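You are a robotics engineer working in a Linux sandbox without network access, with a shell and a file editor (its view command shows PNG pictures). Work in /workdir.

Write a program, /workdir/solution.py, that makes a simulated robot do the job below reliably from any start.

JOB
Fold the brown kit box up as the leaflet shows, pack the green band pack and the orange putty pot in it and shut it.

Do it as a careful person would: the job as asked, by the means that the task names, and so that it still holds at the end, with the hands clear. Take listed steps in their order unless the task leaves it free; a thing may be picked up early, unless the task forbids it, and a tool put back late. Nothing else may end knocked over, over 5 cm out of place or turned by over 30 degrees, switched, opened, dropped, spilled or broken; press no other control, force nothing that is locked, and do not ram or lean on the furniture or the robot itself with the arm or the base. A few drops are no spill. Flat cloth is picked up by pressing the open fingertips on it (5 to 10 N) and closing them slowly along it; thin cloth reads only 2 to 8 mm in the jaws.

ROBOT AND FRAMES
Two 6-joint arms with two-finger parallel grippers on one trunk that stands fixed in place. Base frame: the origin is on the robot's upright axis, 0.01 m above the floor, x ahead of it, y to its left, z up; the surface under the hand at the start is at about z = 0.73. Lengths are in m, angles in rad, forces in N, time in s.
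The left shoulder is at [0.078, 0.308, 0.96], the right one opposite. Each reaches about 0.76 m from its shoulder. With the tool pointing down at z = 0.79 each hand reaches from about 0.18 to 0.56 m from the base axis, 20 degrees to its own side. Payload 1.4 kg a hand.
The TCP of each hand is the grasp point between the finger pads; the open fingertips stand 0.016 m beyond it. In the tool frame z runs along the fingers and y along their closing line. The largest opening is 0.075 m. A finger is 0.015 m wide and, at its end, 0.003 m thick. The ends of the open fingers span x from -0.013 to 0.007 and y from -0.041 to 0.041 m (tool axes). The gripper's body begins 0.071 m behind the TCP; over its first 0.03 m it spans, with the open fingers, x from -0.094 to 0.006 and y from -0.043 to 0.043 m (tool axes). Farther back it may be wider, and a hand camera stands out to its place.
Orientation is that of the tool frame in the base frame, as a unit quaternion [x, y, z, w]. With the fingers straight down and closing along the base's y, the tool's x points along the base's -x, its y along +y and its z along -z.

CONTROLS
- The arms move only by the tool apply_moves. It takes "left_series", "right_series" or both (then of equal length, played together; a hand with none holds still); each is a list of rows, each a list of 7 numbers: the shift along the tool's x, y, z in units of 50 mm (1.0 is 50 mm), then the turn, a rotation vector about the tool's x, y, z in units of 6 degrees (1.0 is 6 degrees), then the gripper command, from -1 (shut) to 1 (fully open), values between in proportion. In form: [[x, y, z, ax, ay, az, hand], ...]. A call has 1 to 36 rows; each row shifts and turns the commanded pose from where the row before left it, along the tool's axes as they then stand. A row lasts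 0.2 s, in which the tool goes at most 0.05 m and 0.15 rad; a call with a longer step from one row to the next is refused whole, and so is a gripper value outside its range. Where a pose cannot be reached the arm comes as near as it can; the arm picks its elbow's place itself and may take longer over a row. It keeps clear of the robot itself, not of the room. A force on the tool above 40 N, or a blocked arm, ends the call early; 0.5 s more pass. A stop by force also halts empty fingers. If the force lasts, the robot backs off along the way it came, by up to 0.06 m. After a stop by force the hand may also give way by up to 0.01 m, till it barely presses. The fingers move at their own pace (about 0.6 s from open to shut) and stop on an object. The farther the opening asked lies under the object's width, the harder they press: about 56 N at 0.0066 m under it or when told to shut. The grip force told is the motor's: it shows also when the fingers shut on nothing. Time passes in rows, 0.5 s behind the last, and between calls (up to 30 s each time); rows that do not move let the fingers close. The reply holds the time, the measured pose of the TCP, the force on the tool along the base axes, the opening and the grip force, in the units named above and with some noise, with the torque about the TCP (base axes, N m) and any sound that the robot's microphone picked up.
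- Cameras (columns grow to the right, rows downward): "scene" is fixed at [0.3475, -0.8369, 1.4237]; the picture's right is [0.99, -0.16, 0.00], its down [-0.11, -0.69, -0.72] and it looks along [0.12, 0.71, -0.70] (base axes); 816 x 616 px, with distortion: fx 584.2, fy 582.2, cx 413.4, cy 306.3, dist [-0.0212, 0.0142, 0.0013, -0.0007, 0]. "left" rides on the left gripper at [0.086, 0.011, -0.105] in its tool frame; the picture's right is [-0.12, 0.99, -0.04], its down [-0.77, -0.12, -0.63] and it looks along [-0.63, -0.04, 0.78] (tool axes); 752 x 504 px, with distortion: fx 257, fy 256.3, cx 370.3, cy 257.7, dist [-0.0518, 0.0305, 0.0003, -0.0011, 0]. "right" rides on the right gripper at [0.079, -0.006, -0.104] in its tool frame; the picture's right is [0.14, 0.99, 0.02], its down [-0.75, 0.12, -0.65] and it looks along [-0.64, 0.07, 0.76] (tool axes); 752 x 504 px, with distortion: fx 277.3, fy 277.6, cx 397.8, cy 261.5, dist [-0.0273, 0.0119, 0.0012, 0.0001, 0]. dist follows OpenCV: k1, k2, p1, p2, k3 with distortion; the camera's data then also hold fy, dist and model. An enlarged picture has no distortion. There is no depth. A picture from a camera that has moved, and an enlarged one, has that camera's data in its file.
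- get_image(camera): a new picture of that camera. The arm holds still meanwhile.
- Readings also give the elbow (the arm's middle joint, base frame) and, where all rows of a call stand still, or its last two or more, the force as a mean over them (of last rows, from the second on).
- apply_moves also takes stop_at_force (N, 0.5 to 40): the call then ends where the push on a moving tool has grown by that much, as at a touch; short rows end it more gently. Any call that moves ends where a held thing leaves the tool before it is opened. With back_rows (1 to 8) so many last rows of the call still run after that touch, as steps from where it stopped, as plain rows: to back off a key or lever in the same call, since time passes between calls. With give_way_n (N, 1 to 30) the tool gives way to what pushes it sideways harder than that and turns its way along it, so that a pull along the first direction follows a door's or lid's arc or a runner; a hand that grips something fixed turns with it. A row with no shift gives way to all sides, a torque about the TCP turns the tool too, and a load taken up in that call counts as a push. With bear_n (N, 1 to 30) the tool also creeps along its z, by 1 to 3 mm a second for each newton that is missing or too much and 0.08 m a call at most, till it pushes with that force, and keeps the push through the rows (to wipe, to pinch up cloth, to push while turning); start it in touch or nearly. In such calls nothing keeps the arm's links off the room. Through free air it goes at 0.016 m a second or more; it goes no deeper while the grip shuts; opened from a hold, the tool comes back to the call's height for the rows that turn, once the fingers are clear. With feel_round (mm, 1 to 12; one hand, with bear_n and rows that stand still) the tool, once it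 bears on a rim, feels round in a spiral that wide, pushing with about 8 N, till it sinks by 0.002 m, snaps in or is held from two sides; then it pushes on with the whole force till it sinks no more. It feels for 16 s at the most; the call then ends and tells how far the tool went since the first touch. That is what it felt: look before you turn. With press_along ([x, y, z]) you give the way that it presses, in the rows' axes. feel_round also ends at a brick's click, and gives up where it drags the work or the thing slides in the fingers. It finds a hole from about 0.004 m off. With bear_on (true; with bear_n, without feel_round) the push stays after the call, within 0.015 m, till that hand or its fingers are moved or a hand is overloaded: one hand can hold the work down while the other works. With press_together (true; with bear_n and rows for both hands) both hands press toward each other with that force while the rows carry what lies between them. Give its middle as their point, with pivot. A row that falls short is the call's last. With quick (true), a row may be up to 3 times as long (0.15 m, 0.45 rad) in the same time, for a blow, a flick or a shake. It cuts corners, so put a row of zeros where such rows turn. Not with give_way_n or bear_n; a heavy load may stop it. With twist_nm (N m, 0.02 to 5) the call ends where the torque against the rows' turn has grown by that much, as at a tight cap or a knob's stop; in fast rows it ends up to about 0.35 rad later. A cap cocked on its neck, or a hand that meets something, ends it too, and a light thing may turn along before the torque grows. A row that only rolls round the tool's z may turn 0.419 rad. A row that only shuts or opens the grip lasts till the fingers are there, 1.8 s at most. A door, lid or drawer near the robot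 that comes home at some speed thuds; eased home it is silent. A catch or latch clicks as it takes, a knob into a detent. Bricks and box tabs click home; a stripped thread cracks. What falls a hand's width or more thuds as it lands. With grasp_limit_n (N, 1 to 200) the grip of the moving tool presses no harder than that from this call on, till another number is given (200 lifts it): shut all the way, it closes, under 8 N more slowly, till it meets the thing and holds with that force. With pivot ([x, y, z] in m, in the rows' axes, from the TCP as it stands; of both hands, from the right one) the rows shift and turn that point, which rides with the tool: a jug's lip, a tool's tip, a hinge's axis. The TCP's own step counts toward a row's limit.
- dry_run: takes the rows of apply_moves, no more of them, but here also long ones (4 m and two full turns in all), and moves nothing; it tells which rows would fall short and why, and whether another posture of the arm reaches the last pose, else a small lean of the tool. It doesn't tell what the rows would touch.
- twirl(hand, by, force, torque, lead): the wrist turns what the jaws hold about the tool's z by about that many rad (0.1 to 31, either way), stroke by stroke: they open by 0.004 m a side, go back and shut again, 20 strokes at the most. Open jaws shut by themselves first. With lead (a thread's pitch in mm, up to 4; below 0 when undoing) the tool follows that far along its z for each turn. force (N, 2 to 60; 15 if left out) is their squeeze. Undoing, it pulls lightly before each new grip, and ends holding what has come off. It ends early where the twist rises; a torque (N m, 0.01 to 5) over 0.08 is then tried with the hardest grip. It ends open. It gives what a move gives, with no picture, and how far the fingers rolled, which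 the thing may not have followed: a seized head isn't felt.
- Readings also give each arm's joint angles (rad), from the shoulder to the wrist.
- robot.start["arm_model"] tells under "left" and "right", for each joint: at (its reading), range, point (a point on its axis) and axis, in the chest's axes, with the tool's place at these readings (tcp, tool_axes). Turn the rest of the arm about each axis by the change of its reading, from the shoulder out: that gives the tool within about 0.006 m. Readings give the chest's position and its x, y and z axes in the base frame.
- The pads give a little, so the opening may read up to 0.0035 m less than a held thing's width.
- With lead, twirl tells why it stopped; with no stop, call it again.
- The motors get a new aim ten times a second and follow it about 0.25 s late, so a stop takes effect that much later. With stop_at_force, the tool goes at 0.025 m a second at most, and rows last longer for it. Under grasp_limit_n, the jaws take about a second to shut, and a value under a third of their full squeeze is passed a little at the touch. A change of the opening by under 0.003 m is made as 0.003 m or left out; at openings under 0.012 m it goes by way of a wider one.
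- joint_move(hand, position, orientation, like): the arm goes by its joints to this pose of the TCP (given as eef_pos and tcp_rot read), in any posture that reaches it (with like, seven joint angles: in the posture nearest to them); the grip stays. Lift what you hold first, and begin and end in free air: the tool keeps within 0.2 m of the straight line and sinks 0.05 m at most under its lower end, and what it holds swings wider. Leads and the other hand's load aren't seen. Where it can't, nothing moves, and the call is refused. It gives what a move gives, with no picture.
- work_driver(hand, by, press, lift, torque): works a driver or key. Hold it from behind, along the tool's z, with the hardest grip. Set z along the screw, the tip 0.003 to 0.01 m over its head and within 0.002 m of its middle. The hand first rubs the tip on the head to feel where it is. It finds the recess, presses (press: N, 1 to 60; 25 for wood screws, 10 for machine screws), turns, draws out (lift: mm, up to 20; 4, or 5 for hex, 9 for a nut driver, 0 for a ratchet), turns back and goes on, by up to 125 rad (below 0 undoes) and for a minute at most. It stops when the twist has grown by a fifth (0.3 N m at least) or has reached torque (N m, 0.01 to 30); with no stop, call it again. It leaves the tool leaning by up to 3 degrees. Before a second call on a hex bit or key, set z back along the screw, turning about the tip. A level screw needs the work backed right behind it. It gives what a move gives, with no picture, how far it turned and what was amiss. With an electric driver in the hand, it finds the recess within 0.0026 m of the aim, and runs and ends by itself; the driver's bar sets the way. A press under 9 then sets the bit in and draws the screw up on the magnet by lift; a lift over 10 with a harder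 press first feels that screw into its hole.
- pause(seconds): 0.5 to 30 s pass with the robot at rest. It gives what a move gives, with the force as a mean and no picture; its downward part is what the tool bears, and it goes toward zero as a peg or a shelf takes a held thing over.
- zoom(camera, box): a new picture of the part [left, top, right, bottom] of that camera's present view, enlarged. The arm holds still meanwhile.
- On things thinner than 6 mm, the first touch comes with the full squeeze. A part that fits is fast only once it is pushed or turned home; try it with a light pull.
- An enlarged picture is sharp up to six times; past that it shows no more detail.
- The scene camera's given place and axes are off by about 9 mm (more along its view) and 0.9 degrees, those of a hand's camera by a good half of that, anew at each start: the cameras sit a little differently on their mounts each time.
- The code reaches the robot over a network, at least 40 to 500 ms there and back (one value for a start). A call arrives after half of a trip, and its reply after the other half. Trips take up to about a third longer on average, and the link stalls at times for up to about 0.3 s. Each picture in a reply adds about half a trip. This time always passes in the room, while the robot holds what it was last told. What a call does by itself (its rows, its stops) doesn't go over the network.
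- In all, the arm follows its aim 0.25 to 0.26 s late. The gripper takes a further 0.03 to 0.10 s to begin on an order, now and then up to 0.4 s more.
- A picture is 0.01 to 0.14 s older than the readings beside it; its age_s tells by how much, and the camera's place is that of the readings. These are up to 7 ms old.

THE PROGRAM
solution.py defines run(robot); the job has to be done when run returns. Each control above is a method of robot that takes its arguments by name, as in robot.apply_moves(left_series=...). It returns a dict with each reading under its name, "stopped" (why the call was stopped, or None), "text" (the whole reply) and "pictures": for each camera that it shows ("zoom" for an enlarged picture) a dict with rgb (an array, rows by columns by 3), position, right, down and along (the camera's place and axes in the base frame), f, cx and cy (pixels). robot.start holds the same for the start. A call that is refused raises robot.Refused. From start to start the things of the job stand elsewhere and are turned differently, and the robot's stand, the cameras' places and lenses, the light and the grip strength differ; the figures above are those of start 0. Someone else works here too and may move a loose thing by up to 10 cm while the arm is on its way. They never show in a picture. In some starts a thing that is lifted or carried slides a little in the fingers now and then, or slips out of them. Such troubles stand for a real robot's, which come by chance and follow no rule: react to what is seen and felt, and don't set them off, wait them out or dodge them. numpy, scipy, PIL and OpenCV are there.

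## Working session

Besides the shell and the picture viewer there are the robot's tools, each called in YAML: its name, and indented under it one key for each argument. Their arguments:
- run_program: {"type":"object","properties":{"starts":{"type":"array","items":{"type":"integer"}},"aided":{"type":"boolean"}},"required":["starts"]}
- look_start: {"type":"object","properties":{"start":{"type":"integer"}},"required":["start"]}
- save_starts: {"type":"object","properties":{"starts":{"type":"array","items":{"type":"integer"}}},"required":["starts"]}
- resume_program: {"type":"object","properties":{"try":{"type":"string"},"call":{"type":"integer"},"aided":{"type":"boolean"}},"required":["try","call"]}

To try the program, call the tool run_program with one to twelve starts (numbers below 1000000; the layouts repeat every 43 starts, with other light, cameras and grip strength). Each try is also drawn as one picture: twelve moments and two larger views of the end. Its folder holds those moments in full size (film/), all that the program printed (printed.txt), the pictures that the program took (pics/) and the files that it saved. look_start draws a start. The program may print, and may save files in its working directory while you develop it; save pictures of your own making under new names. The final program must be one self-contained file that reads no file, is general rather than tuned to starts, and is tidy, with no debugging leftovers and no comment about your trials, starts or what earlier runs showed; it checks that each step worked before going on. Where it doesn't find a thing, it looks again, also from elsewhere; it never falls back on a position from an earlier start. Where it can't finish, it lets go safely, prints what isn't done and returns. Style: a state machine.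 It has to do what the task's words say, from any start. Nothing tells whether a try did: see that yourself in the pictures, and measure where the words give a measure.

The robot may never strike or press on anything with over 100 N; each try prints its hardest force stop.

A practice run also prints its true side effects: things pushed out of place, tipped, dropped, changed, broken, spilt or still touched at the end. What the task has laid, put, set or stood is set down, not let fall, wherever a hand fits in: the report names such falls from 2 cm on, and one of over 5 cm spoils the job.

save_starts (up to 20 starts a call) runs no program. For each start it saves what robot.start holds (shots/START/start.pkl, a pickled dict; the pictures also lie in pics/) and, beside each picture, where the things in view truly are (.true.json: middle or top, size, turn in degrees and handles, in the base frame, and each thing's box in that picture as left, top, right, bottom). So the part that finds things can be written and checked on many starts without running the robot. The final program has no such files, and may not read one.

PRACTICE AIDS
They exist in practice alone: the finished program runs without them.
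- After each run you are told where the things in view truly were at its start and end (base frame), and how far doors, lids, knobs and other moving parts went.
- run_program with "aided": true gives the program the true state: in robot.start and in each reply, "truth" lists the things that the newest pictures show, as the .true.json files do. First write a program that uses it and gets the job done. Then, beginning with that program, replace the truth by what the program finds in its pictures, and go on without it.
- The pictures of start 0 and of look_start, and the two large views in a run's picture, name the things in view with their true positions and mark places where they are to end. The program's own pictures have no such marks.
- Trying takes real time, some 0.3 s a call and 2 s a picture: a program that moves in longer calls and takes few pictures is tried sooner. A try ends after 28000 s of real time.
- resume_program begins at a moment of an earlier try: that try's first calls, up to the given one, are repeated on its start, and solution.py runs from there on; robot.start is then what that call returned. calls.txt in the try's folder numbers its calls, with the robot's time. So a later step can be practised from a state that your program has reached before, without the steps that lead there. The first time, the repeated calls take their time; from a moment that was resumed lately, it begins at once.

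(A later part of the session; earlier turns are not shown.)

```bash
cd /workdir && ls && wc -l src/*.py && cat mk && cat FK
```

```text
A
B
F
FK
L
P
S
__pycache__
dev.py
ed.py
exp
fake.py
last
mk
montage.py
old
pics
runs
shots
solution.py
src
start0
tmp
   218 src/a_geom.py
    72 src/b_box.py
   256 src/c_belief.py
   228 src/d_fit.py
   220 src/e_room.py
   220 src/f_rig.py
   355 src/g_strokes.py
   513 src/h_skills.py
   225 src/i_table.py
   282 src/j_pack.py
   330 src/k_job.py
  2919 total
#!/bin/bash
cd /workdir; cat src/[a-z]_*.py exp/harness.py $1 > solution.py; echo "CK='$2'" >> solution.py; python3 -m py_compile solution.py
#!/bin/bash
(timeout 570 python3 fake.py $@ 2>&1 | tail -50 | sed -E 's/(shifts[0-9]+) .*/\1/' | cut -c1-200); for s in $@; do grep -E "planned|stand" tmp/fake$s/log.txt | sed -E 's/ +/ /g' | awk '/stand/{n++; r=$(NF-1); if(r>b||n==1)b=r} /planned/{if(n&&(b<3||n>1))printf "%s-%s-%s:%d(%d) ",$3,substr($4,1,1),$5,b,n; n=0} END{print ""}'; done
```

```bash
cd /workdir && cat src/k_job.py
```

```text
# ----------------------------------------------------------------------------
# The job, as a state machine
# ----------------------------------------------------------------------------

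SIDES = ("near", "far")
EARS = ("far back ear", "near back ear", "far front ear", "near front ear")
HINGE = [(0,), (180,)]
RAISING = [(0, 0, 0), (5, 20, 15), (10, 42, 20), (30, 43, 20), (65, 44, 20), (90, 50, 22)]
LIFTED, SHUT_ANGLE = 9, 175

# Where the box should stand for a step (x, distance from the instruments, yaw), a spot beside
# the card that must be free for a fingertip, and how to vary the stand; lengths in mm.
NEARBY = np.array([(0, 0, 0), (0, 0, -10), (0, 0, 10), (25, 0, 0), (-25, 0, 0), (0, 35, 0), (0, -35, 0),
                   (-25, 0, -18), (25, 0, 18)])
AFAR = np.array([(0, 0, 0), (0, 100, 0), (-25, -60, 0), (0, 170, 0), (0, 100, 25), (0, 170, -25), (0, 230, 0)])
Place = collections.namedtuple("Place", "x distance yaw spot variations", defaults=[(0, 0), NEARBY])
WALL_PLACE = Place(395, 245, -6, (0, 200))
LID_PLACE = Place(385, 175, 3, (0, -315))
PACK_PLACE = Place(385, 175, 3, variations=AFAR)
SHUT_PLACE = Place(385, 200, 3)

# The angle at which a crease should rest, below which it is folded again, and below which it
# is of no use; the furthest that it can be folded; where the box is held; and where it stands.
Crease = collections.namedtuple("Crease", "rest good least furthest hold place")
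CREASES = {
    "near": Crease(91, 79, 66, 153, ON_FLOOR, Place(405, 250, 8, (-153, 0))),
    "far": Crease(91, 79, 66, 153, ON_FLOOR, Place(385, 250, 5, (153, -30))),
    "far back ear": Crease(92, 87, 78, 160, ANYWHERE, WALL_PLACE),
    "near back ear": Crease(92, 87, 78, 160, ANYWHERE, WALL_PLACE),
    "far front ear": Crease(78, 68, 58, 155, ANYWHERE, WALL_PLACE),
    "near front ear": Crease(78, 68, 58, 155, ANYWHERE, WALL_PLACE),
    "far wing": Crease(97, 91, 84, 172, ON_LID, Place(370, 115, 0, (142, -230))),
    "near wing": Crease(97, 91, 84, 172, ON_LID, Place(395, 115, 6, (-142, -230))),
    "flap": Crease(66, 56, 45, 150, ON_LID, Place(390, 115, 4, (0, -343))),
}


class Defeat(Exception):
    """The job cannot be finished."""


class Job(Packer):
    """Each state makes one step, or finds its part done, and gives the next state."""

    def __init__(self, robot):
        super().__init__(robot)
        self.tries, self.covered = collections.Counter(), []

    @property
    def walls(self):
        """The sides by which the box can be gripped."""
        return [side for side in SIDES if self.belief.angles[side] > 60]

    def run(self):
        state, upset = self.survey, False
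        try:
            while state:
                try:
                    if upset:
                        self.recover()
                    upset = False
                    state = state()
                    checkpoint(self, state)
                except (Trouble, self.robot.Refused) as trouble:
                    log('TROUBLE', trouble)
                    upset = True
                    self.count(state.__name__, 8, trouble)
        except Defeat as defeat:
            print("Not done: %s, and all that follows it (%s)." % (state.__doc__.lower().rstrip("."), defeat))
        self.withdraw()

    def count(self, what, most, complaint):
        """Counts a try at something, and gives the number of earlier ones."""
        self.tries[what] += 1
        if self.tries[what] > most:
            raise Defeat(complaint)
        return self.tries[what] - 1

    def let_go(self):
        """Frees and lifts the working hand and then the holding one; a carried item is kept."""
        holding, self.hold = self.hold and self.hold.hand, None
        for hand in sorted(HANDS, key=lambda name: name == holding):
            gap = SHUT if self.carrying(hand) else min(self.gap(hand) + 0.015, OPEN)
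            rise = self.table + 0.11 - apply(self.pose(hand), TIP)[2]
            if rise > 0:
                with contextlib.suppress(Trouble):
                    self.move(hand, [self.pose(hand), gap, gap, shifted(self.pose(hand), rise * Z)], 0.015)
        if not any(map(self.carrying, HANDS)):
            self.taken = None

    def withdraw(self):
        self.let_go()
        with contextlib.suppress(Trouble, self.robot.Refused):
            if self.taken:
                self.carry(self.taken.pose(0.05))
                self.set_down(self.taken.pose(0), self.taken.gap, 0.05)
            for hand in HANDS:
                self.park(hand)

    def recover(self):
        """After a step has gone wrong: gets clear and sees anew where the box is and how it is folded."""
        self.let_go()
        self.rehearsed = []
        if self.map and not self.taken:
            for hand in HANDS:
                with contextlib.suppress(Trouble):
                    self.park(hand)
            self.belief.loosen_box(8 * MM, 3)
            self.inspect(self.expected)

    def inspect(self, folds):
        """Looks at the box with each hand's camera in turn."""
        frames = panel_frames(self.belief.angles)
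        target = np.mean([0 * Z] + [apply(frames[name], PANELS[name].hinge) for name in folds], 0) * [1, 1, 0]
        self.lift_off()
        turn = CHANCE.uniform(-25, 25)
        views = [self.peer(hand, apply(self.belief.box, target), turn) for hand in HANDS]
        self.take_in(views, folds, True)
        for item in self.loose:
            self.sight(item, views)

    def crowding(self, stand, spot):
        """By how much, at this stand, the card lacks free table, and a spot beside it."""
        belief = self.belief
        rim = np.vstack([a + (np.roll(a, 1, 0) - a) * share for a in outlines(belief.angles) for share in (0, 0.33, 0.67)])
        rim, pose = rim[rim[:, 2] < 0.025], belief.box_at(stand)
        spot = apply(pose, [(*spot, 0)] * np.array(MM))
        return np.maximum([6 * MM - self.map.clearance(apply(pose, rim)).min(),
                           -self.map.clearance(apply(blend(belief.box, pose, 0.5), rim)).min() / 2,
                           0.1 - self.map.support(pose[:3, 3]),
                           18 * MM - self.map.clearance(spot).min(), 14 * MM - self.map.support(spot).min()], 0)

    def stands(self, place):
        """Free stands for the box near a place; first the present one, if it is nearly as good."""
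        def misfit(stand, wish):
            distance = self.map.before_fence(stand * (1, 1, 0))
            return np.r_[((stand[0] / MM, distance / MM, stand[2]) - wish) / (20, 20, 7),
                         self.crowding(stand, place.spot) / (5 * MM)]

        for number, wish in enumerate(place[:3] + place.variations):
            ideal = np.array([wish[0] * MM, self.map.before_fence(wish[0] * MM * X) - wish[1] * MM, wish[2]])
            best = min((least_squares(misfit, ideal + offset, x_scale=(0.02, 0.02, 7), diff_step=0.01, args=(wish,))
                        for offset in block((-0.02, 0.02), (-0.02, 0.02), (-8, 8))), key=lambda result: result.cost)
            if number == 0 and (misfit(self.belief.stand, wish) ** 2).sum() / 2 < best.cost + 1.5:
                yield self.belief.stand
            yield best.x

    def perform(self, place, step):
        """Makes a step, after sliding the box to where the hands have room for it."""
        belief, rehearsals = self.belief, []
        for stand in self.stands(place) if self.walls else [belief.stand]:
            rehearsals.append(Rehearsal(self, stand, step))
            log('stand', (stand * [1000, 1000, 1]).round(), round(rehearsals[-1].room * 1000, 1), round(self.crowding(stand, place.spot).max() * 1000))
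            if rehearsals[-1].room > (4 * rehearsals[-1].elsewhere - 0.7 * len(rehearsals)) * MM:
                break
        best = max(rehearsals, key=lambda rehearsal: rehearsal.room - 2.5 * MM * rehearsal.elsewhere)
        if best.room < TIGHT:
            raise NoRoom("the hands have no room for the next step")
        if best.elsewhere:
            self.shift(self.walls, best.stand)
        self.rehearsed = best.plans if (np.abs(belief.stand - best.stand) < (8 * MM, 8 * MM, 2.5)).all() else []
        return step(self)

    def wanting(self, names):
        """Those of these creases that have to be folded further."""
        return [name for name in names if self.belief.angles[name]
                < (CREASES[name].good if self.tries["fold", name] < 2 else CREASES[name].least)]

    def next_stroke(self, name):
        """Lifts a flat panel off the table, or folds it so far that it springs back to its rest."""
        crease = CREASES[name]
        peak = min(ELASTIC + crease.rest / self.keep, crease.furthest)
        if name in EARS:
            return lambda hands: hands.tuck(name, crease.hold, peak)
        if self.belief.angles[name] > LIFTED:
            return lambda hands: hands.push((name,), HINGE, crease.hold, peak, 7.5 if name in SIDES else 6)
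        force = (9 if name in SIDES else 8) + self.tries["lift", name]
        return lambda hands: hands.prise((name,), HINGE, crease.hold, force)

    def crease(self, name):
        """Makes the next stroke on a crease, and learns how much of a fold the card keeps."""
        crease, belief = CREASES[name], self.belief
        reached = self.perform(crease.place, self.next_stroke(name))
        if reached is None:
            self.count(("lift", name), 5, "the %s panel does not lift" % name)
            return
        self.count(("fold", name), 5, "the %s panel does not stay folded" % name)
        if belief.doubt(name) > 4:
            self.inspect({name: ANY_ANGLE})
        if belief.angles[name] > 0.6 * crease.rest and reached > 90:
            self.keep = np.clip(belief.angles[name] / (reached - ELASTIC), 0.4, 0.8)

    def survey(self):
        """Finding the box."""
        belief = self.belief
        if locate_box(belief, [self.overview(), *map(self.picture, HANDS)], np.arange(0, 360, 4), {}) < 0.6:
            for hand in HANDS:
                self.travel(hand, forward(hand, PARKED[hand] * CHANCE.uniform(0.3, 1, 6)), OPEN)
            raise Trouble("no flat box is to be seen")
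        sides = apply(belief.box, np.vstack(outlines({})))[:, 1]
        self.obstacles = {"left": block((0, 1), (sides.max(), 1), (0, self.table + 0.125)),
                          "right": block((0.2, 1), (-1, sides.min()), (0, self.table + 0.07))}
        views = self.calibrate("right") + self.calibrate("left")
        self.park("left")
        views.append(self.overview())
        fit_box(belief, views[-1:])
        self.map = TableMap(belief, views)
        self.obstacles = dict(self.map.pieces)
        for item in self.items:
            self.sight(item, views)
        self.covered = cloth_on_flap(belief, views)
        log('covered', len(self.covered))
        return self.sides

    def uncover(self):
        """Drawing the blank from under a cloth."""
        belief = self.belief
        distance = min(0.06, self.map.before_fence(belief.box[:3, 3]) - 0.205)

        def ease(stand):
            room = Rehearsal(self, belief.stand, lambda hands: hands.draw_out(self.walls, self.covered, stand)).room
            log('draw', stand * 1000, room * 1000, self.crowding(stand, (0, 0)) * 1000)
            return min(room, ENOUGH) - self.crowding(stand, (0, 0)).sum() / 2

        stands = [belief.stand + distance * heading(belief.yaw + bearing) for bearing in (90, 75, 105, 120)]
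        self.draw_out(self.walls, self.covered, max(stands, key=ease))
        self.tries["draw"] += 1
        self.covered = cloth_on_flap(belief, [self.peer("right", apply(belief.box, PANELS["flap"].hinge))])
        log('covered', len(self.covered))
        return self.sides

    def sides(self):
        """Folding the sides up."""
        def ease(side):
            room = Rehearsal(self, self.belief.stand, self.next_stroke(side)).room
            return min(room, ENOUGH) - self.crowding(self.belief.stand, CREASES[side].place.spot).sum() / 2

        if self.walls and len(self.covered) >= (8, 20, np.inf)[self.tries["draw"]]:
            return self.uncover
        order = sorted(SIDES, key=self.belief.angles.get, reverse=True)
        if self.belief.angles[order[0]] <= LIFTED:
            order.sort(key=ease, reverse=True)
        return self.fold_all(order, self.sides, self.ears)

    def fold_all(self, names, this, following):
        wanting = self.wanting(names)
        if wanting:
            self.crease(wanting[0])
        return this if wanting else following

    def ears(self):
        """Turning the ears in."""
        if not self.wanting(EARS):
            self.inspect({})
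        return self.fold_all(EARS, self.ears, self.front)

    def front(self):
        """Rolling the front wall over till its tabs click."""
        if self.locked:
            return self.wings
        behind = (-65, 65), (-65, 0)
        if apply(panel_frame("inner", self.belief.angles), PANELS["inner"].spot(PANELS["inner"].length))[2] < 9 * MM:
            force = 8 + self.count(("lift", FRONT), 6, "the front wall does not lift") / 2
            self.perform(WALL_PLACE, lambda hands: hands.prise(FRONT, RAISING, behind, force, 70))
        elif self.belief.angles["rim"] + self.belief.angles["inner"] > 72:
            self.count(("unroll", FRONT), 5, "the front wall does not open again")
            self.perform(WALL_PLACE, lambda hands: hands.unroll(behind))
        elif self.belief.angles["front"] < 25:
            self.count(("fold", FRONT), 4, "the front wall does not stay up")
            self.perform(WALL_PLACE, lambda hands: hands.push(FRONT, RAISING, behind, 140, 6))
        else:
            self.count(("roll", FRONT), 4, "the tabs do not click")
            self.perform(WALL_PLACE, lambda hands: hands.roll(((-65, 65), (-200, 0))))
        return self.front

    def wings(self):
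        """Creasing the lid's wings and flap."""
        return self.fold_all(["far wing", "near wing", "flap"], self.wings, self.back)

    def back(self):
        """Raising the back wall and the lid."""
        if self.belief.angles["back"] > 22:
            return self.pack
        if self.belief.angles["lid"] + self.belief.angles["back"] < 10:
            earlier = self.count(("lift", LID), 5, "the lid does not lift")
            spots = (-45, 45), (20, 50)
            self.perform(LID_PLACE, lambda hands: hands.prise(LID, HINGE, spots, 7 + earlier / 2, 40 + 2 * earlier))
        else:
            self.count(("fold", LID), 4, "the back wall does not stay up")
            self.perform(LID_PLACE, Hands.raise_back)
        return self.back

    def pack(self):
        """Packing the band pack and the putty pot."""
        if self.taken:
            self.put()
        for item in self.loose:
            self.seek(item)
        if not self.loose:
            return self.shut
        self.count("take", 12, "the %s cannot be taken" % self.loose[0].name)
        steps = [functools.partial(Packer.fetch, item=item) for item in self.loose]
        if steps[1:]:
            steps.sort(key=lambda step: Rehearsal(self, self.belief.stand, step).strain)
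        self.perform(PACK_PLACE, steps[0])
        return self.pack

    def shut(self):
        """Shutting the lid."""
        raised = self.belief.angles["back"] + self.belief.angles["lid"]
        if raised > SHUT_ANGLE:
            return self.check
        if raised < 45 and self.tries["fold", LID] < 3:
            self.tries["fold", LID] += 1
            self.perform(LID_PLACE, Hands.raise_back)
        else:
            self.count("shut", 5, "the lid does not stay shut")
            self.perform(SHUT_PLACE, Hands.shut_lid)
        return self.shut

    def check(self):
        """Seeing that the lid stays shut."""
        self.inspect(ANY_COVER)
        return None if self.belief.angles["back"] + self.belief.angles["lid"] > SHUT_ANGLE else self.shut


def run(robot):
    Job(robot).run()
```

```bash
cd /workdir && cat src/j_pack.py src/i_table.py
```

```text
# ----------------------------------------------------------------------------
# Packing
# ----------------------------------------------------------------------------

STOWAGE = np.array([78, 65]) * MM
PINCH = 11 * MM


def stowed_by(item, place):
    """How far an item at this place in the box keeps from where wings and flap come down."""
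    return STOWAGE - np.abs(apply(place, item.body)[:, :2]).max(0)


def straddle(lean, roll, gap):
    """The tool with its lowest fingertip on the ground and the middle of its pads over the origin."""
    rot = spin(Y, -lean) @ DOWN
    pose = frame(spin(X, roll)) @ tip_pose(rot[:, 2] * 9 * MM, rot, TIP - 4 * MM * X * (1 - abs(rot[2, 0])))
    return shifted(pose, -min(apply(pose, lowest_tip(rot, side * gap / 2))[2] for side in SIGNS) * Z)


class Take(Plan):
    """The jaws take an item by its sides, after it has been drawn aside; closing, they turn it square."""

    touching = ("flat",)

    def __init__(self, item, hand, end, aside, turn, lean, roll, along, slack):
        self.item, self.hand, self.aside, self.lean, self.along = item, hand, aside, lean, along
        askew = 0 if item.round else abs(turn)
        self.gap = min(item.size[1] + slack + 0.55 * MM * askew, OPEN)
        self.local = frame(spin(Z, end), aside * Y) @ frame(spin(Z, turn), along * X) @ straddle(lean, roll, self.gap)
        self.cost = (lean ** 2 / 130 + roll ** 2 / 8 + askew ** 2 / 15 + 3.5 * abs(aside / MM) ** 0.5) * MM
        self.cost += 0.2 * (along / item.size[0]) ** 2 + 2 * (22 * MM - slack)
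        self.text = f"Take {hand} {item.name[:5]} e{end:.0f} s{aside*1000:.0f} t{turn:.0f} l{lean:.0f} r{roll:.0f} a{along*1000:.0f} g{self.gap*1000:.0f}"

    def __repr__(self):
        return self.text

    def pose(self, up):
        return shifted(self.item.pose @ self.local, up * Z)

    def stands(self, box):
        return [(self.pose(up), self.gap, ()) for up in (3 * MM, 0.05)]


class Nudge(Plan):
    """Shut fingertips feel for the top of a long item, hook behind it and draw it to where it can be taken."""

    touching = ("flat",)

    def __init__(self, take, hand, veer, turn, lean):
        self.hand, self.item, self.aside = hand, take.item, take.aside
        bearing = bearing_of(self.item.pose[:3, 3] - SHOULDER[hand]) + veer
        self.rot = attitude(bearing + turn, bearing + 180, lean)
        self.berth = (9 + 7 * np.tan(np.radians(lean))) * MM
        self.cost = (lean ** 2 / 130 + turn ** 2 / 400) * MM
        self.text = f"Nudge {hand} v{veer:.0f} t{turn:.0f} l{lean:.0f}"

    def __repr__(self):
        return self.text

    def pose(self, up, aside=0):
        return tip_pose(apply(self.item.pose, (0, aside, self.item.size[2] + up)), self.rot, lowest_tip(self.rot))

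    def path(self):
        behind = -np.sign(self.aside) * (self.item.size[1] / 2 + self.berth)
        end = behind + self.aside + np.sign(self.aside) * 6 * MM
        return [self.pose(up * MM, aside) for up, aside in ((8, 0), (8, behind), (-12, behind), (-12, end), (40, end))]

    def stands(self, box):
        return [(pose, SHUT, ()) for pose in (self.pose(0.05), *self.path())]


class Put(Plan):
    """Sets a held item down in the box; if the hand leans less than it did, the floor turns it level in the jaws."""

    def __init__(self, item, other, others, hand, taken, about, turn, x, y, lean, roll):
        self.item, self.hand, self.gap, self.tilt = item, hand, item.size[1] + 9 * MM, abs(lean - taken)
        self.place = frame(spin(Z, about + turn), (x, y, HALF_CARD))
        self.local = straddle(lean, roll, self.gap)
        fingers = apply(self.pose(IDENTITY, 0), hand_parts(round(self.gap, 3))[:2].reshape(-1, 3))
        reach = (np.vstack([apply(self.place, item.body), fingers]) @ ROUND.T).max(0)
        apart = max(((apply(place, other.body) @ ROUND.T).min(0) - reach).max() for place in others)
        self.spare = np.r_[2 * stowed_by(item, self.place), apart - (8 * MM if other.packed is None else 0)]
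        self.cost = (self.tilt ** 2 / 40 + roll ** 2 / 4) * MM
        self.text = f"Put {hand} {x*1000:.0f},{y*1000:.0f} y{about+turn:.0f} l{lean:.0f} r{roll:.0f} {self.spare*1000}"

    def __repr__(self):
        return self.text

    def pose(self, box, up):
        along = 0 if self.item.round else apply(self.item.grip, TIP - PINCH * Z)[0]
        return box @ self.place @ shifted(self.local, along * X + up * Z)

    def hover(self, box):
        return self.pose(box, 0.075 + 0.7 * self.item.size[0] * np.sin(np.radians(self.tilt)))

    def stands(self, box):
        return [(pose, self.gap, ()) for pose in (self.pose(box, 2 * MM), self.pose(box, 0.04), self.hover(box))]


class Packer(Hands):
    """Finds the items, takes them and sets them down in the box."""

    def __init__(self, robot):
        super().__init__(robot)
        self.items, self.map, self.taken = make_items(), None, None

    @property
    def loose(self):
        return [item for item in self.items if item.packed is None]

    def sight(self, item, views):
        """Takes in where these views show an item lying; tells whether they do."""
        pose, share = max((item.find(self.belief, self.map, view) for view in views), key=lambda found: found[1])
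        report_item(item, pose, share)
        if share > 0.6:
            if item.pose is not None and pose[:3, 0] @ item.pose[:3, 0] < 0:
                pose = pose @ frame(spin(Z, 180))
            item.pose, self.obstacles[item.name] = pose, apply(pose, item.bulk)
            place = inverse(self.belief.box) @ pose
            if self.locked and stowed_by(item, place).min() > -4 * MM:
                item.packed = place
                del self.obstacles[item.name]
        return share > 0.6

    def seek(self, item):
        """Looks for an item where it was last seen, and then all over the table."""
        centre = self.belief.box[:3, 3]
        targets = [] if item.pose is None else [item.pose[:3, 3]]
        for target in targets + [centre + way for way in (0.15 * X, 0 * X, 0.12 * X - 0.15 * Y)]:
            for hand, turn in itertools.product(HANDS[::1 if target[1] > -0.05 else -1], (0, 45)):
                with contextlib.suppress(NoRoom):
                    view = self.peer(hand, target, turn)
                    for other in self.loose:
                        if other is not item:
                            self.sight(other, [view])
                    if self.sight(item, [view]):
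                        return
        raise Trouble("the %s is not to be seen" % item.name)

    def peer(self, hand, target, turn=0):
        self.park(OTHER[hand])
        self.travel(hand, self.viewpoint(hand, target, turn, 0, 0.13), OPEN)
        return self.picture(hand)

    def takes(self, item):
        found = []
        for hand in HANDS:
            way = (item.pose[:3, 3] - SHOULDER[hand])[:2]
            far = np.interp(np.linalg.norm(way), (0.5, 0.7), (0, 1))
            if item.round:
                choices, turn, along = [[bearing_of(way) - bearing_of(item.pose[:3, 0])], [0]], 100 - 75 * far, 9 * MM
            else:
                nearer = -np.sign(item.pose[0, 1])
                choices, turn, along = [(0, 180), np.array([0, 35, 85, 130, -40]) * MM * nearer], 22, 32 * MM
            found += self.families(Take, (item, hand), choices,
                                   [(-turn, turn), (45 * far - 10, 55), (-10, 10), (-along, 0), (13 * MM, 22 * MM)])
        return found

    def puts(self, take):
        other, = (each for each in self.items if each is not take.item)
        others = [other.packed] if other.packed is not None else other.berths
        return self.families(Put, (take.item, other, others, take.hand, take.lean), [(-90, -45, 0, 45, 90) * 2],
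                             [(-25, 25), (-0.05, 0.05), (-0.038, 0.038), (-15, 35), (-8, 8)])

    def choose_for(self, item, families):
        """The best plan for handling an item, which does not count as being in the way itself."""
        body = self.obstacles.pop(item.name)
        try:
            return self.choose(families)[0]
        finally:
            self.obstacles[item.name] = body

    def fetch(self, item):
        """Takes an item in such a way that it can be put into the box, or first draws it aside for that."""
        take = self.choose_for(item, self.takes(item))
        item.grip = shifted(straddle(take.lean, 0, 0), take.along * X + 2 * MM * Z)
        self.choose_for(item, self.puts(take))
        if take.aside:
            self.nudge(self.choose_for(item, self.families(Nudge, (take,), [HANDS * 2], [(-40, 40), (-90, 90), (15, 60)])))
        else:
            self.take(take)

    def approach(self, plan, gap):
        """Brings the fingertips down beside an item, if it still lies there; gives the trim that this needs."""
        hand, item, expected = plan.hand, plan.item, plan.pose(0.05)
        self.park(OTHER[hand])
        self.travel(hand, expected, gap)
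        seen = self.sight(item, [self.picture(hand)])
        if not seen or np.linalg.norm(apply(plan.pose(0.05), WRIST) - apply(expected, WRIST)) > 0.02:
            raise Trouble("the %s is no longer where it was" % item.name)
        return (self.land(hand, plan.pose(0)) - plan.pose(0))[:3, 3]

    def nudge(self, nudge):
        trim = self.approach(nudge, SHUT)
        self.move(nudge.hand, [shifted(pose, trim) for pose in nudge.path()], 0.006)

    def take(self, take):
        hand, item = take.hand, take.item
        trim = self.approach(take, take.gap)
        self.move(hand, [shifted(take.pose(2.5 * MM), trim), SHUT, SHUT], 0.01, grasp_limit_n=14)
        self.where(hand)
        if not -6 * MM < self.gap(hand) - item.size[1] < 9 * MM:
            raise Trouble("the jaws have missed the %s" % item.name)
        self.taken = take
        del self.obstacles[item.name]
        self.move(hand, [take.pose(0.05)], 0.02)

    def carrying(self, hand):
        return bool(self.taken) and self.taken.hand == hand and self.gap(hand) > self.taken.item.size[1] / 2

    def carry(self, goal):
        hand, item = self.taken.hand, self.taken.item
        space = self.space(hand)
        space.load = apply(inverse(item.grip), block(*zip(item.body.min(0) - 8 * MM, item.body.max(0) + 8 * MM)))[None]
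        self.move(hand, space.route(self.aim(hand), goal, self.gap(hand)), 0.03)
        self.anchor(hand)

    def check_grip(self):
        """Sees how the item now sits in the jaws, and where the box is below it."""
        hand, item = self.taken.hand, self.taken.item
        view = self.picture(hand)
        camera, (rays, plain) = self.belief.camera(view)[0], item.rays(view)
        if not self.carrying(hand):
            raise Trouble("the %s has slipped out of the jaws" % item.name)
        pose = self.pose(hand) @ inverse(item.grip)
        own = unit(rays) @ unit(apply(inverse(camera), pose[:3, 3])) > 0.8
        if own.any():
            seen, share = item.fit(camera, rays[own], plain[own], [pose], (0.012, 0.001, 0.004, 0.02, 0.15, 0.02))
            log('in hand', round(share, 2), (inverse(pose) @ seen)[:3, 3] * 1000, np.degrees(rotvec((inverse(pose) @ seen)[:3, :3])))
            pose = seen if share > 0.3 else pose
        item.grip = inverse(pose) @ self.pose(hand)
        view.hide([apply(inverse(camera) @ pose, item.body[::5])])
        self.take_in([view], {})

    def put(self):
        hand, item, belief = self.taken.hand, self.taken.item, self.belief
        put, = self.choose(self.puts(self.taken))
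        self.carry(put.hover(belief.box))
        self.check_grip()
        trim = self.settle(hand, put.hover(belief.box))
        self.set_down(shifted(put.pose(belief.box, 0), trim), put.gap, 0.075)
        item.pose = belief.box @ put.place
        if not self.sight(item, [self.picture(hand)]):
            self.seek(item)

    def set_down(self, pose, gap, lift):
        hand = self.taken.hand
        self.move(hand, [shifted(pose, 1.5 * MM * Z)], 0.01, stop_at_force=GUARD)
        self.where(hand)
        self.taken = None
        self.move(hand, [gap, gap, gap, shifted(pose, lift * Z)], 0.015)


class Rehearsal(Packer):
    """Plans a step, up to its first move, for the box at a stand; notes the plans and their room."""

    def __init__(self, hands, stand, step):
        vars(self).update(vars(hands), belief=copy.deepcopy(hands.belief), stand=stand, plans=[], room=np.inf)
        self.elsewhere = (stand != hands.belief.stand).any()
        if self.elsewhere:
            self.hold = None
            self.belief.expect_box(*stand, MM, 1)
        with contextlib.suppress(Trouble):
            step(self)

    def choose(self, *search):
        room, plans = roomiest(*search)
        self.room = min(self.room, room)
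        self.plans.append(plans)
        return plans or self.travel()

    @property
    def strain(self):
        return sum(plan.cost for plans in self.plans for plan in plans or ()) - 20 * min(self.room, ENOUGH)

    def travel(self, *_):
        raise Trouble("a rehearsal makes no moves")

    move = travel


# ----------------------------------------------------------------------------
# The table from above
# ----------------------------------------------------------------------------

CELL = 4 * MM
SHADOW = PLATFORM[0][1] + 0.025
CORNER = np.array([-0.1, -0.8, 0])
GRID = CORNER + np.stack(np.mgrid[:260, :350, :1], -1)[:, :, 0] * CELL


def painted(shapes, size=GRID.shape[:2], corner=CORNER):
    """A map with the convex hulls of these sets of points filled in."""
    out = np.zeros(size, np.float32)
    for points in shapes:
        cells = np.round((points - corner)[:, 1::-1] / CELL * 16).astype(np.int32)
        cv2.fillConvexPoly(out, cv2.convexHull(cells), 1, shift=4)
    return out


def grown(area, distance):
    return cv2.distanceTransform((area == 0).astype(np.uint8), cv2.DIST_L2, 5) * CELL <= distance


def outlines(angles):
    return [apply(pose, PANELS[name].outline) for name, pose in panel_frames(angles).items()]


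class Overhead:
    """A view laid onto a level plane, with its colours as logarithms relative to the table's."""

    def __init__(self, belief, view, height=0.0):
        camera = belief.camera(view)[0]
        self.eye, self.level = camera[:3, 3], belief.box[2, 3] + height
        points = apply(inverse(camera), GRID + self.level * Z)
        pixels = view.pixels(points)
        self.seen = view.inside(pixels) & (sample(view.hidden, pixels) == 0)
        self.seen &= np.abs(points[..., :2]).max(-1) < 1.6 * points[..., 2]
        self.seen &= np.linalg.norm(points, axis=-1) < 3 * (self.eye[2] - self.level)
        colour = np.log(sample(view.smooth, pixels))
        self.colour = colour - self.table_colour(colour)
        self.warmth = self.colour[..., 0] - self.colour[..., 2]

    def table_colour(self, colour):
        """The usual colour of the brighter parts before the robot."""
        middle = colour[self.seen & (np.linalg.norm(GRID - (0.5, -0.25, 0), axis=-1) < 0.3)]
        if not len(middle):
            return np.zeros(3)
        return np.median(middle[middle[:, 2] > np.percentile(middle[:, 2], 92) - 0.25], 0)

    def card(self):
        """From 1 where it shows card to -1 where it shows something else."""
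        return (np.clip(np.minimum(self.warmth - 0.2, 0.8 - self.warmth) / 0.07, -1, 1) * self.seen).astype(np.float32)

    def cast(self, points):
        """Where points appear on the plane."""
        rays = points - self.eye
        return self.eye + rays * ((self.level - self.eye[2]) / np.minimum(rays[:, 2:], -0.03))


def locate_box(belief, views, turns, folds):
    """Searches the table for the box, folded in one of the expected ways; gives how well it matches, up to 1."""
    overheads = [Overhead(belief, view) for view in views]
    half, centre = 100, belief.box[:3, 3]
    cards = [np.pad(overhead.card(), half) for overhead in overheads]
    best = -np.inf,
    for yaw, (angles, _) in itertools.product(belief.yaw + turns, guesses(belief.angles, folds)):
        shapes = [apply(frame(spin(Z, yaw), centre), outline) for outline in outlines({**belief.angles, **angles})]
        masks = [painted(map(overhead.cast, shapes), (2 * half + 1,) * 2, centre - half * CELL) for overhead in overheads]
        scores = sum(cv2.matchTemplate(card, mask, cv2.TM_CCORR) for card, mask in zip(cards, masks))
        if scores.max() > best[0]:
            best = scores.max(), yaw, np.unravel_index(scores.argmax(), scores.shape), masks
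    score, yaw, (row, column), masks = best
    seen = sum((np.abs(card[row:row + 2 * half + 1, column:column + 2 * half + 1]) * mask).sum()
               for card, mask in zip(cards, masks))
    belief.expect_box(*GRID[row, column, :2], (yaw + 180) % 360 - 180, 12 * MM, 3)
    return score / (seen + 300)


def table_colours(belief, views):
    """The colours that the views show on the table, masked where they do not see it."""
    overheads = [Overhead(belief, view) for view in views]
    return np.ma.array([o.colour for o in overheads], mask=[np.dstack([~o.seen] * 3) for o in overheads])


def cloth_on_flap(belief, views):
    """The points of the flat flap on which something of a cold colour lies."""
    warmth = np.ma.median(table_colours(belief, views), 0).filled(0) @ (1, 0, -1)
    cold = cv2.morphologyEx((warmth < -0.3).astype(np.uint8), cv2.MORPH_OPEN, np.ones((3, 3))) > 0
    return GRID[cold & grown(painted([apply(belief.box, PANELS["flap"].outline)]), CELL)]


def prism(points, low, high):
    return np.vstack([np.asarray(points) * [1, 1, 0] + level * Z for level in (low, high)])


class TableMap:
    """What surrounds the flat blank: the table's near edge, the instruments on its left, and loose things."""

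    def __init__(self, belief, views):
        colours = table_colours(belief, views)
        colour = np.ma.median(colours, 0).data
        warmth = colour[..., 0] - colour[..., 2]
        self.centre = belief.box[:3, 3]
        blank = painted(apply(belief.box, outline) for outline in outlines({}))
        seen = ~colours.mask.all((0, 3))
        self.known = seen & ~grown(blank, 6 * MM)
        self.dark = (colour.mean(2) < -0.4) & (warmth > -0.4) & (GRID[..., 0] > SHADOW)
        self.fence = self.border(90, 14)
        self.brink = self.border(bearing_of(self.fence[0]) + 90, 4)
        within = (self.support(GRID) > 0.02) & (self.before_fence(GRID) > 8 * MM) & (GRID[..., 0] > SHADOW)
        things = (np.abs(warmth - 0.07) > 0.14) | (colours.mean(3).max(0).filled(0) < -0.5)
        things = (np.where(self.known, things, warmth < -0.2) & seen & within).astype(np.uint8)
        things = cv2.morphologyEx(things, cv2.MORPH_OPEN, np.ones((3, 3)))
        table = self.centre[2]
        self.pieces = {}
        for number, contour in enumerate(cv2.findContours(things, cv2.RETR_EXTERNAL, cv2.CHAIN_APPROX_NONE)[0]):
            columns, rows = cv2.convexHull(contour)[:, 0].T
            hull = GRID[rows, columns]
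            if 100 < cv2.contourArea(contour) and np.linalg.norm(hull - (0.42, -0.2, 0), axis=1).min() < 0.42:
                area = (painted([hull]) > 0) & (things > 0)
                heap = np.median(colour[area]) < -0.55 and np.median(warmth[area]) < -0.3
                self.pieces["cloth" if heap else "flat", number] = prism(hull, 0, table + (0.07 if heap else 0.01))
        taken = painted(self.pieces.values()) + (self.before_fence(GRID) < 0) > 0
        outside, inside = (cv2.distanceTransform(area.astype(np.uint8), cv2.DIST_L2, 5) for area in (~taken, taken))
        self.spare = (outside - inside) * CELL
        for (way, distance), start, height in ((self.fence, 10 * MM, 0.125), (self.brink, 0, 0)):
            corners = [way * (distance + depth) + np.cross(way, Z) * along for depth in (start, 1) for along in (-1, 1)]
            self.pieces["border", height] = prism(corners, 0, table + height)

    def border(self, bearing, play):
        """The straight line, roughly across this bearing, at which the bright table ends: its normal and distance."""
        best = 0.2, 0.3 + self.centre @ heading(bearing), tuple(heading(bearing))
        near = self.known & (np.abs((GRID - self.centre) @ heading(bearing + 90)) < 0.33)
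        for way in map(heading, bearing + np.arange(-play, play + 0.1, 0.5)):
            bins = np.clip(((GRID - self.centre)[near] @ way / CELL).astype(int), 0, 120)
            share = np.bincount(bins, self.dark[near], 121) / (np.bincount(bins, minlength=121) + 4)
            rise = np.correlate(share, [-0.1] * 6 + [-0.2] * 2 + [0.5] * 2) - 0.002 * np.arange(112)
            step = rise[15:].argmax() + 15
            best = max(best, (rise[step], (step + 8) * CELL + self.centre @ way, tuple(way)))
        return np.array(best[2]), best[1]

    def clearance(self, points):
        return sample(self.spare, (points - CORNER)[..., 1::-1] / CELL)

    def support(self, points):
        """How far points are within the table's near edge."""
        return self.brink[1] - points @ self.brink[0]

    def before_fence(self, points):
        return self.fence[1] - points @ self.fence[0]


# ----------------------------------------------------------------------------
# The things to be packed
# ----------------------------------------------------------------------------

ROUND = np.array([heading(angle) for angle in range(5, 360, 10)])
MAT = 10 * MM


class Item:
    """A flat thing of a strong colour; its pose is that of the middle of its underside."""

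    def __init__(self, name, size, corner, edge, tint, berths):
        self.name, self.size, self.tint = name, np.array(size) * MM, np.array(tint)
        self.round = size[0] == size[1]
        core, rises = np.sign(ROUND) * (self.size / 2 - corner * MM), np.radians([0, 45, 90])
        self.body = np.vstack([prism(core + ROUND * (corner - edge + edge * np.sin(rise)) * MM, low, self.size[2] - low)
                               for rise, low in zip(rises, edge * (1 - np.cos(rises)) * MM)])
        self.bulk = self.body + 4 * MM * np.sign(self.body - self.body.mean(0))
        self.berths = [frame(spin(Z, yaw), (sx * x * MM, sy * y * MM, 0)) for x, y, yaw in berths
                       for sx in (1, -1) for sy in (1, -1)]
        self.pose, self.grip, self.packed = None, None, None

    def rays(self, view):
        """The camera's rays that show its colour, and which of them are in plain sight."""
        colour = np.log(view.smooth)
        colour -= np.median(colour[colour[..., 2] >= np.percentile(colour[..., 2], 90)], 0)
        strength = ((colour @ self.tint.T).min(2) * (view.smooth.max(2) > 35)).astype(np.float32)
        broad = cv2.morphologyEx(strength, cv2.MORPH_OPEN, np.ones((5, 5)))
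        labels = cv2.connectedComponents((strength > np.clip(broad + 0.15, 0.25, 1)).astype(np.uint8))[1]
        pixels = np.argwhere(np.isin(labels, labels[broad > 1.1]))[:, ::-1]
        if not len(pixels):
            return np.zeros((0, 3)), np.zeros(0, bool)
        flat = cv2.undistortPoints(((pixels - view.centre) / view.focal)[:, None], np.eye(3), view.dist)[:, 0]
        return np.c_[flat, np.ones(len(flat))], view.inside(pixels) & (view.hidden[pixels[:, 1], pixels[:, 0]] == 0)

    def fit(self, camera, rays, plain, guesses, spreads):
        """The pose near one of the guesses whose outline best matches the rays, and the share that matches."""
        reach = rays @ ROUND.T
        plain, reach = plain[reach.argmax(0)], reach.max(0)

        def misses(change, guess):
            body = apply(inverse(camera) @ guess @ twist(change * spreads), self.body)
            depth = np.maximum(body[:, 2:], 0.01)
            off = ((body / depth @ ROUND.T).max(0) - reach)[plain] / (0.004 + MM / depth.mean())
            return np.r_[np.sign(off) * np.sqrt(np.log1p(off ** 2)), change]

        result, guess = min(((least_squares(misses, np.zeros(6), max_nfev=40, args=(guess,)), guess)
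                             for guess in guesses), key=lambda found: found[0].cost)
        return guess @ twist(result.x * spreads), (np.abs(result.fun[:-6]) < 1.35).sum() / len(ROUND)

    def find(self, belief, table_map, view):
        """Its pose where a view shows it lying, and how much of its outline matches."""
        camera = belief.camera(view)[0]
        rays, plain = self.rays(view)
        ways = rays @ camera[:3, :3].T
        spots = camera[:3, 3] + ways * ((belief.box[2, 3] + self.size[2] - camera[2, 3]) / np.minimum(ways[:, 2:], -0.01))
        on_table = (table_map.before_fence(spots) > -0.03) & (table_map.support(spots) > 0)
        on_table &= np.linalg.norm((spots - (0.5, -0.1, 0))[:, :2], axis=1) < 0.42
        if on_table.sum() < 60:
            return None, 0
        own = on_table & (np.linalg.norm(spots - np.median(spots[on_table], 0), axis=1) < self.size[0] + 0.02)
        middle = np.append(cv2.minAreaRect(spots[own if own.any() else on_table, :2].astype(np.float32))[0], belief.box[2, 3])
        in_box = (np.abs(apply(inverse(belief.box), middle)) < 0.08).all()
        middle[2] += HALF_CARD if in_box else MAT * (table_map.clearance(middle[None])[0] < 0.01) - HALF_CARD
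        guesses = [frame(spin(Z, yaw), middle) for yaw in range(0, 1 if self.round else 180, 30)]
        return self.fit(camera, rays[own], plain[own], guesses, (0.03, 0.03, 0.0005, 0.002, 0.002, 0 if self.round else 0.6))


def make_items():
    return [Item("green band pack", (100, 46, 18), 9, 8, [(-2.5, 2.5, 0), (0, 5, -5)], [(38, 0, 90), (20, 24, 0)]),
            Item("orange putty pot", (56, 56, 24), 28, 2, [(1.9, -0.95, -0.95), (2.65, -2.65, 0)], [(42, 28, 0)])]
```

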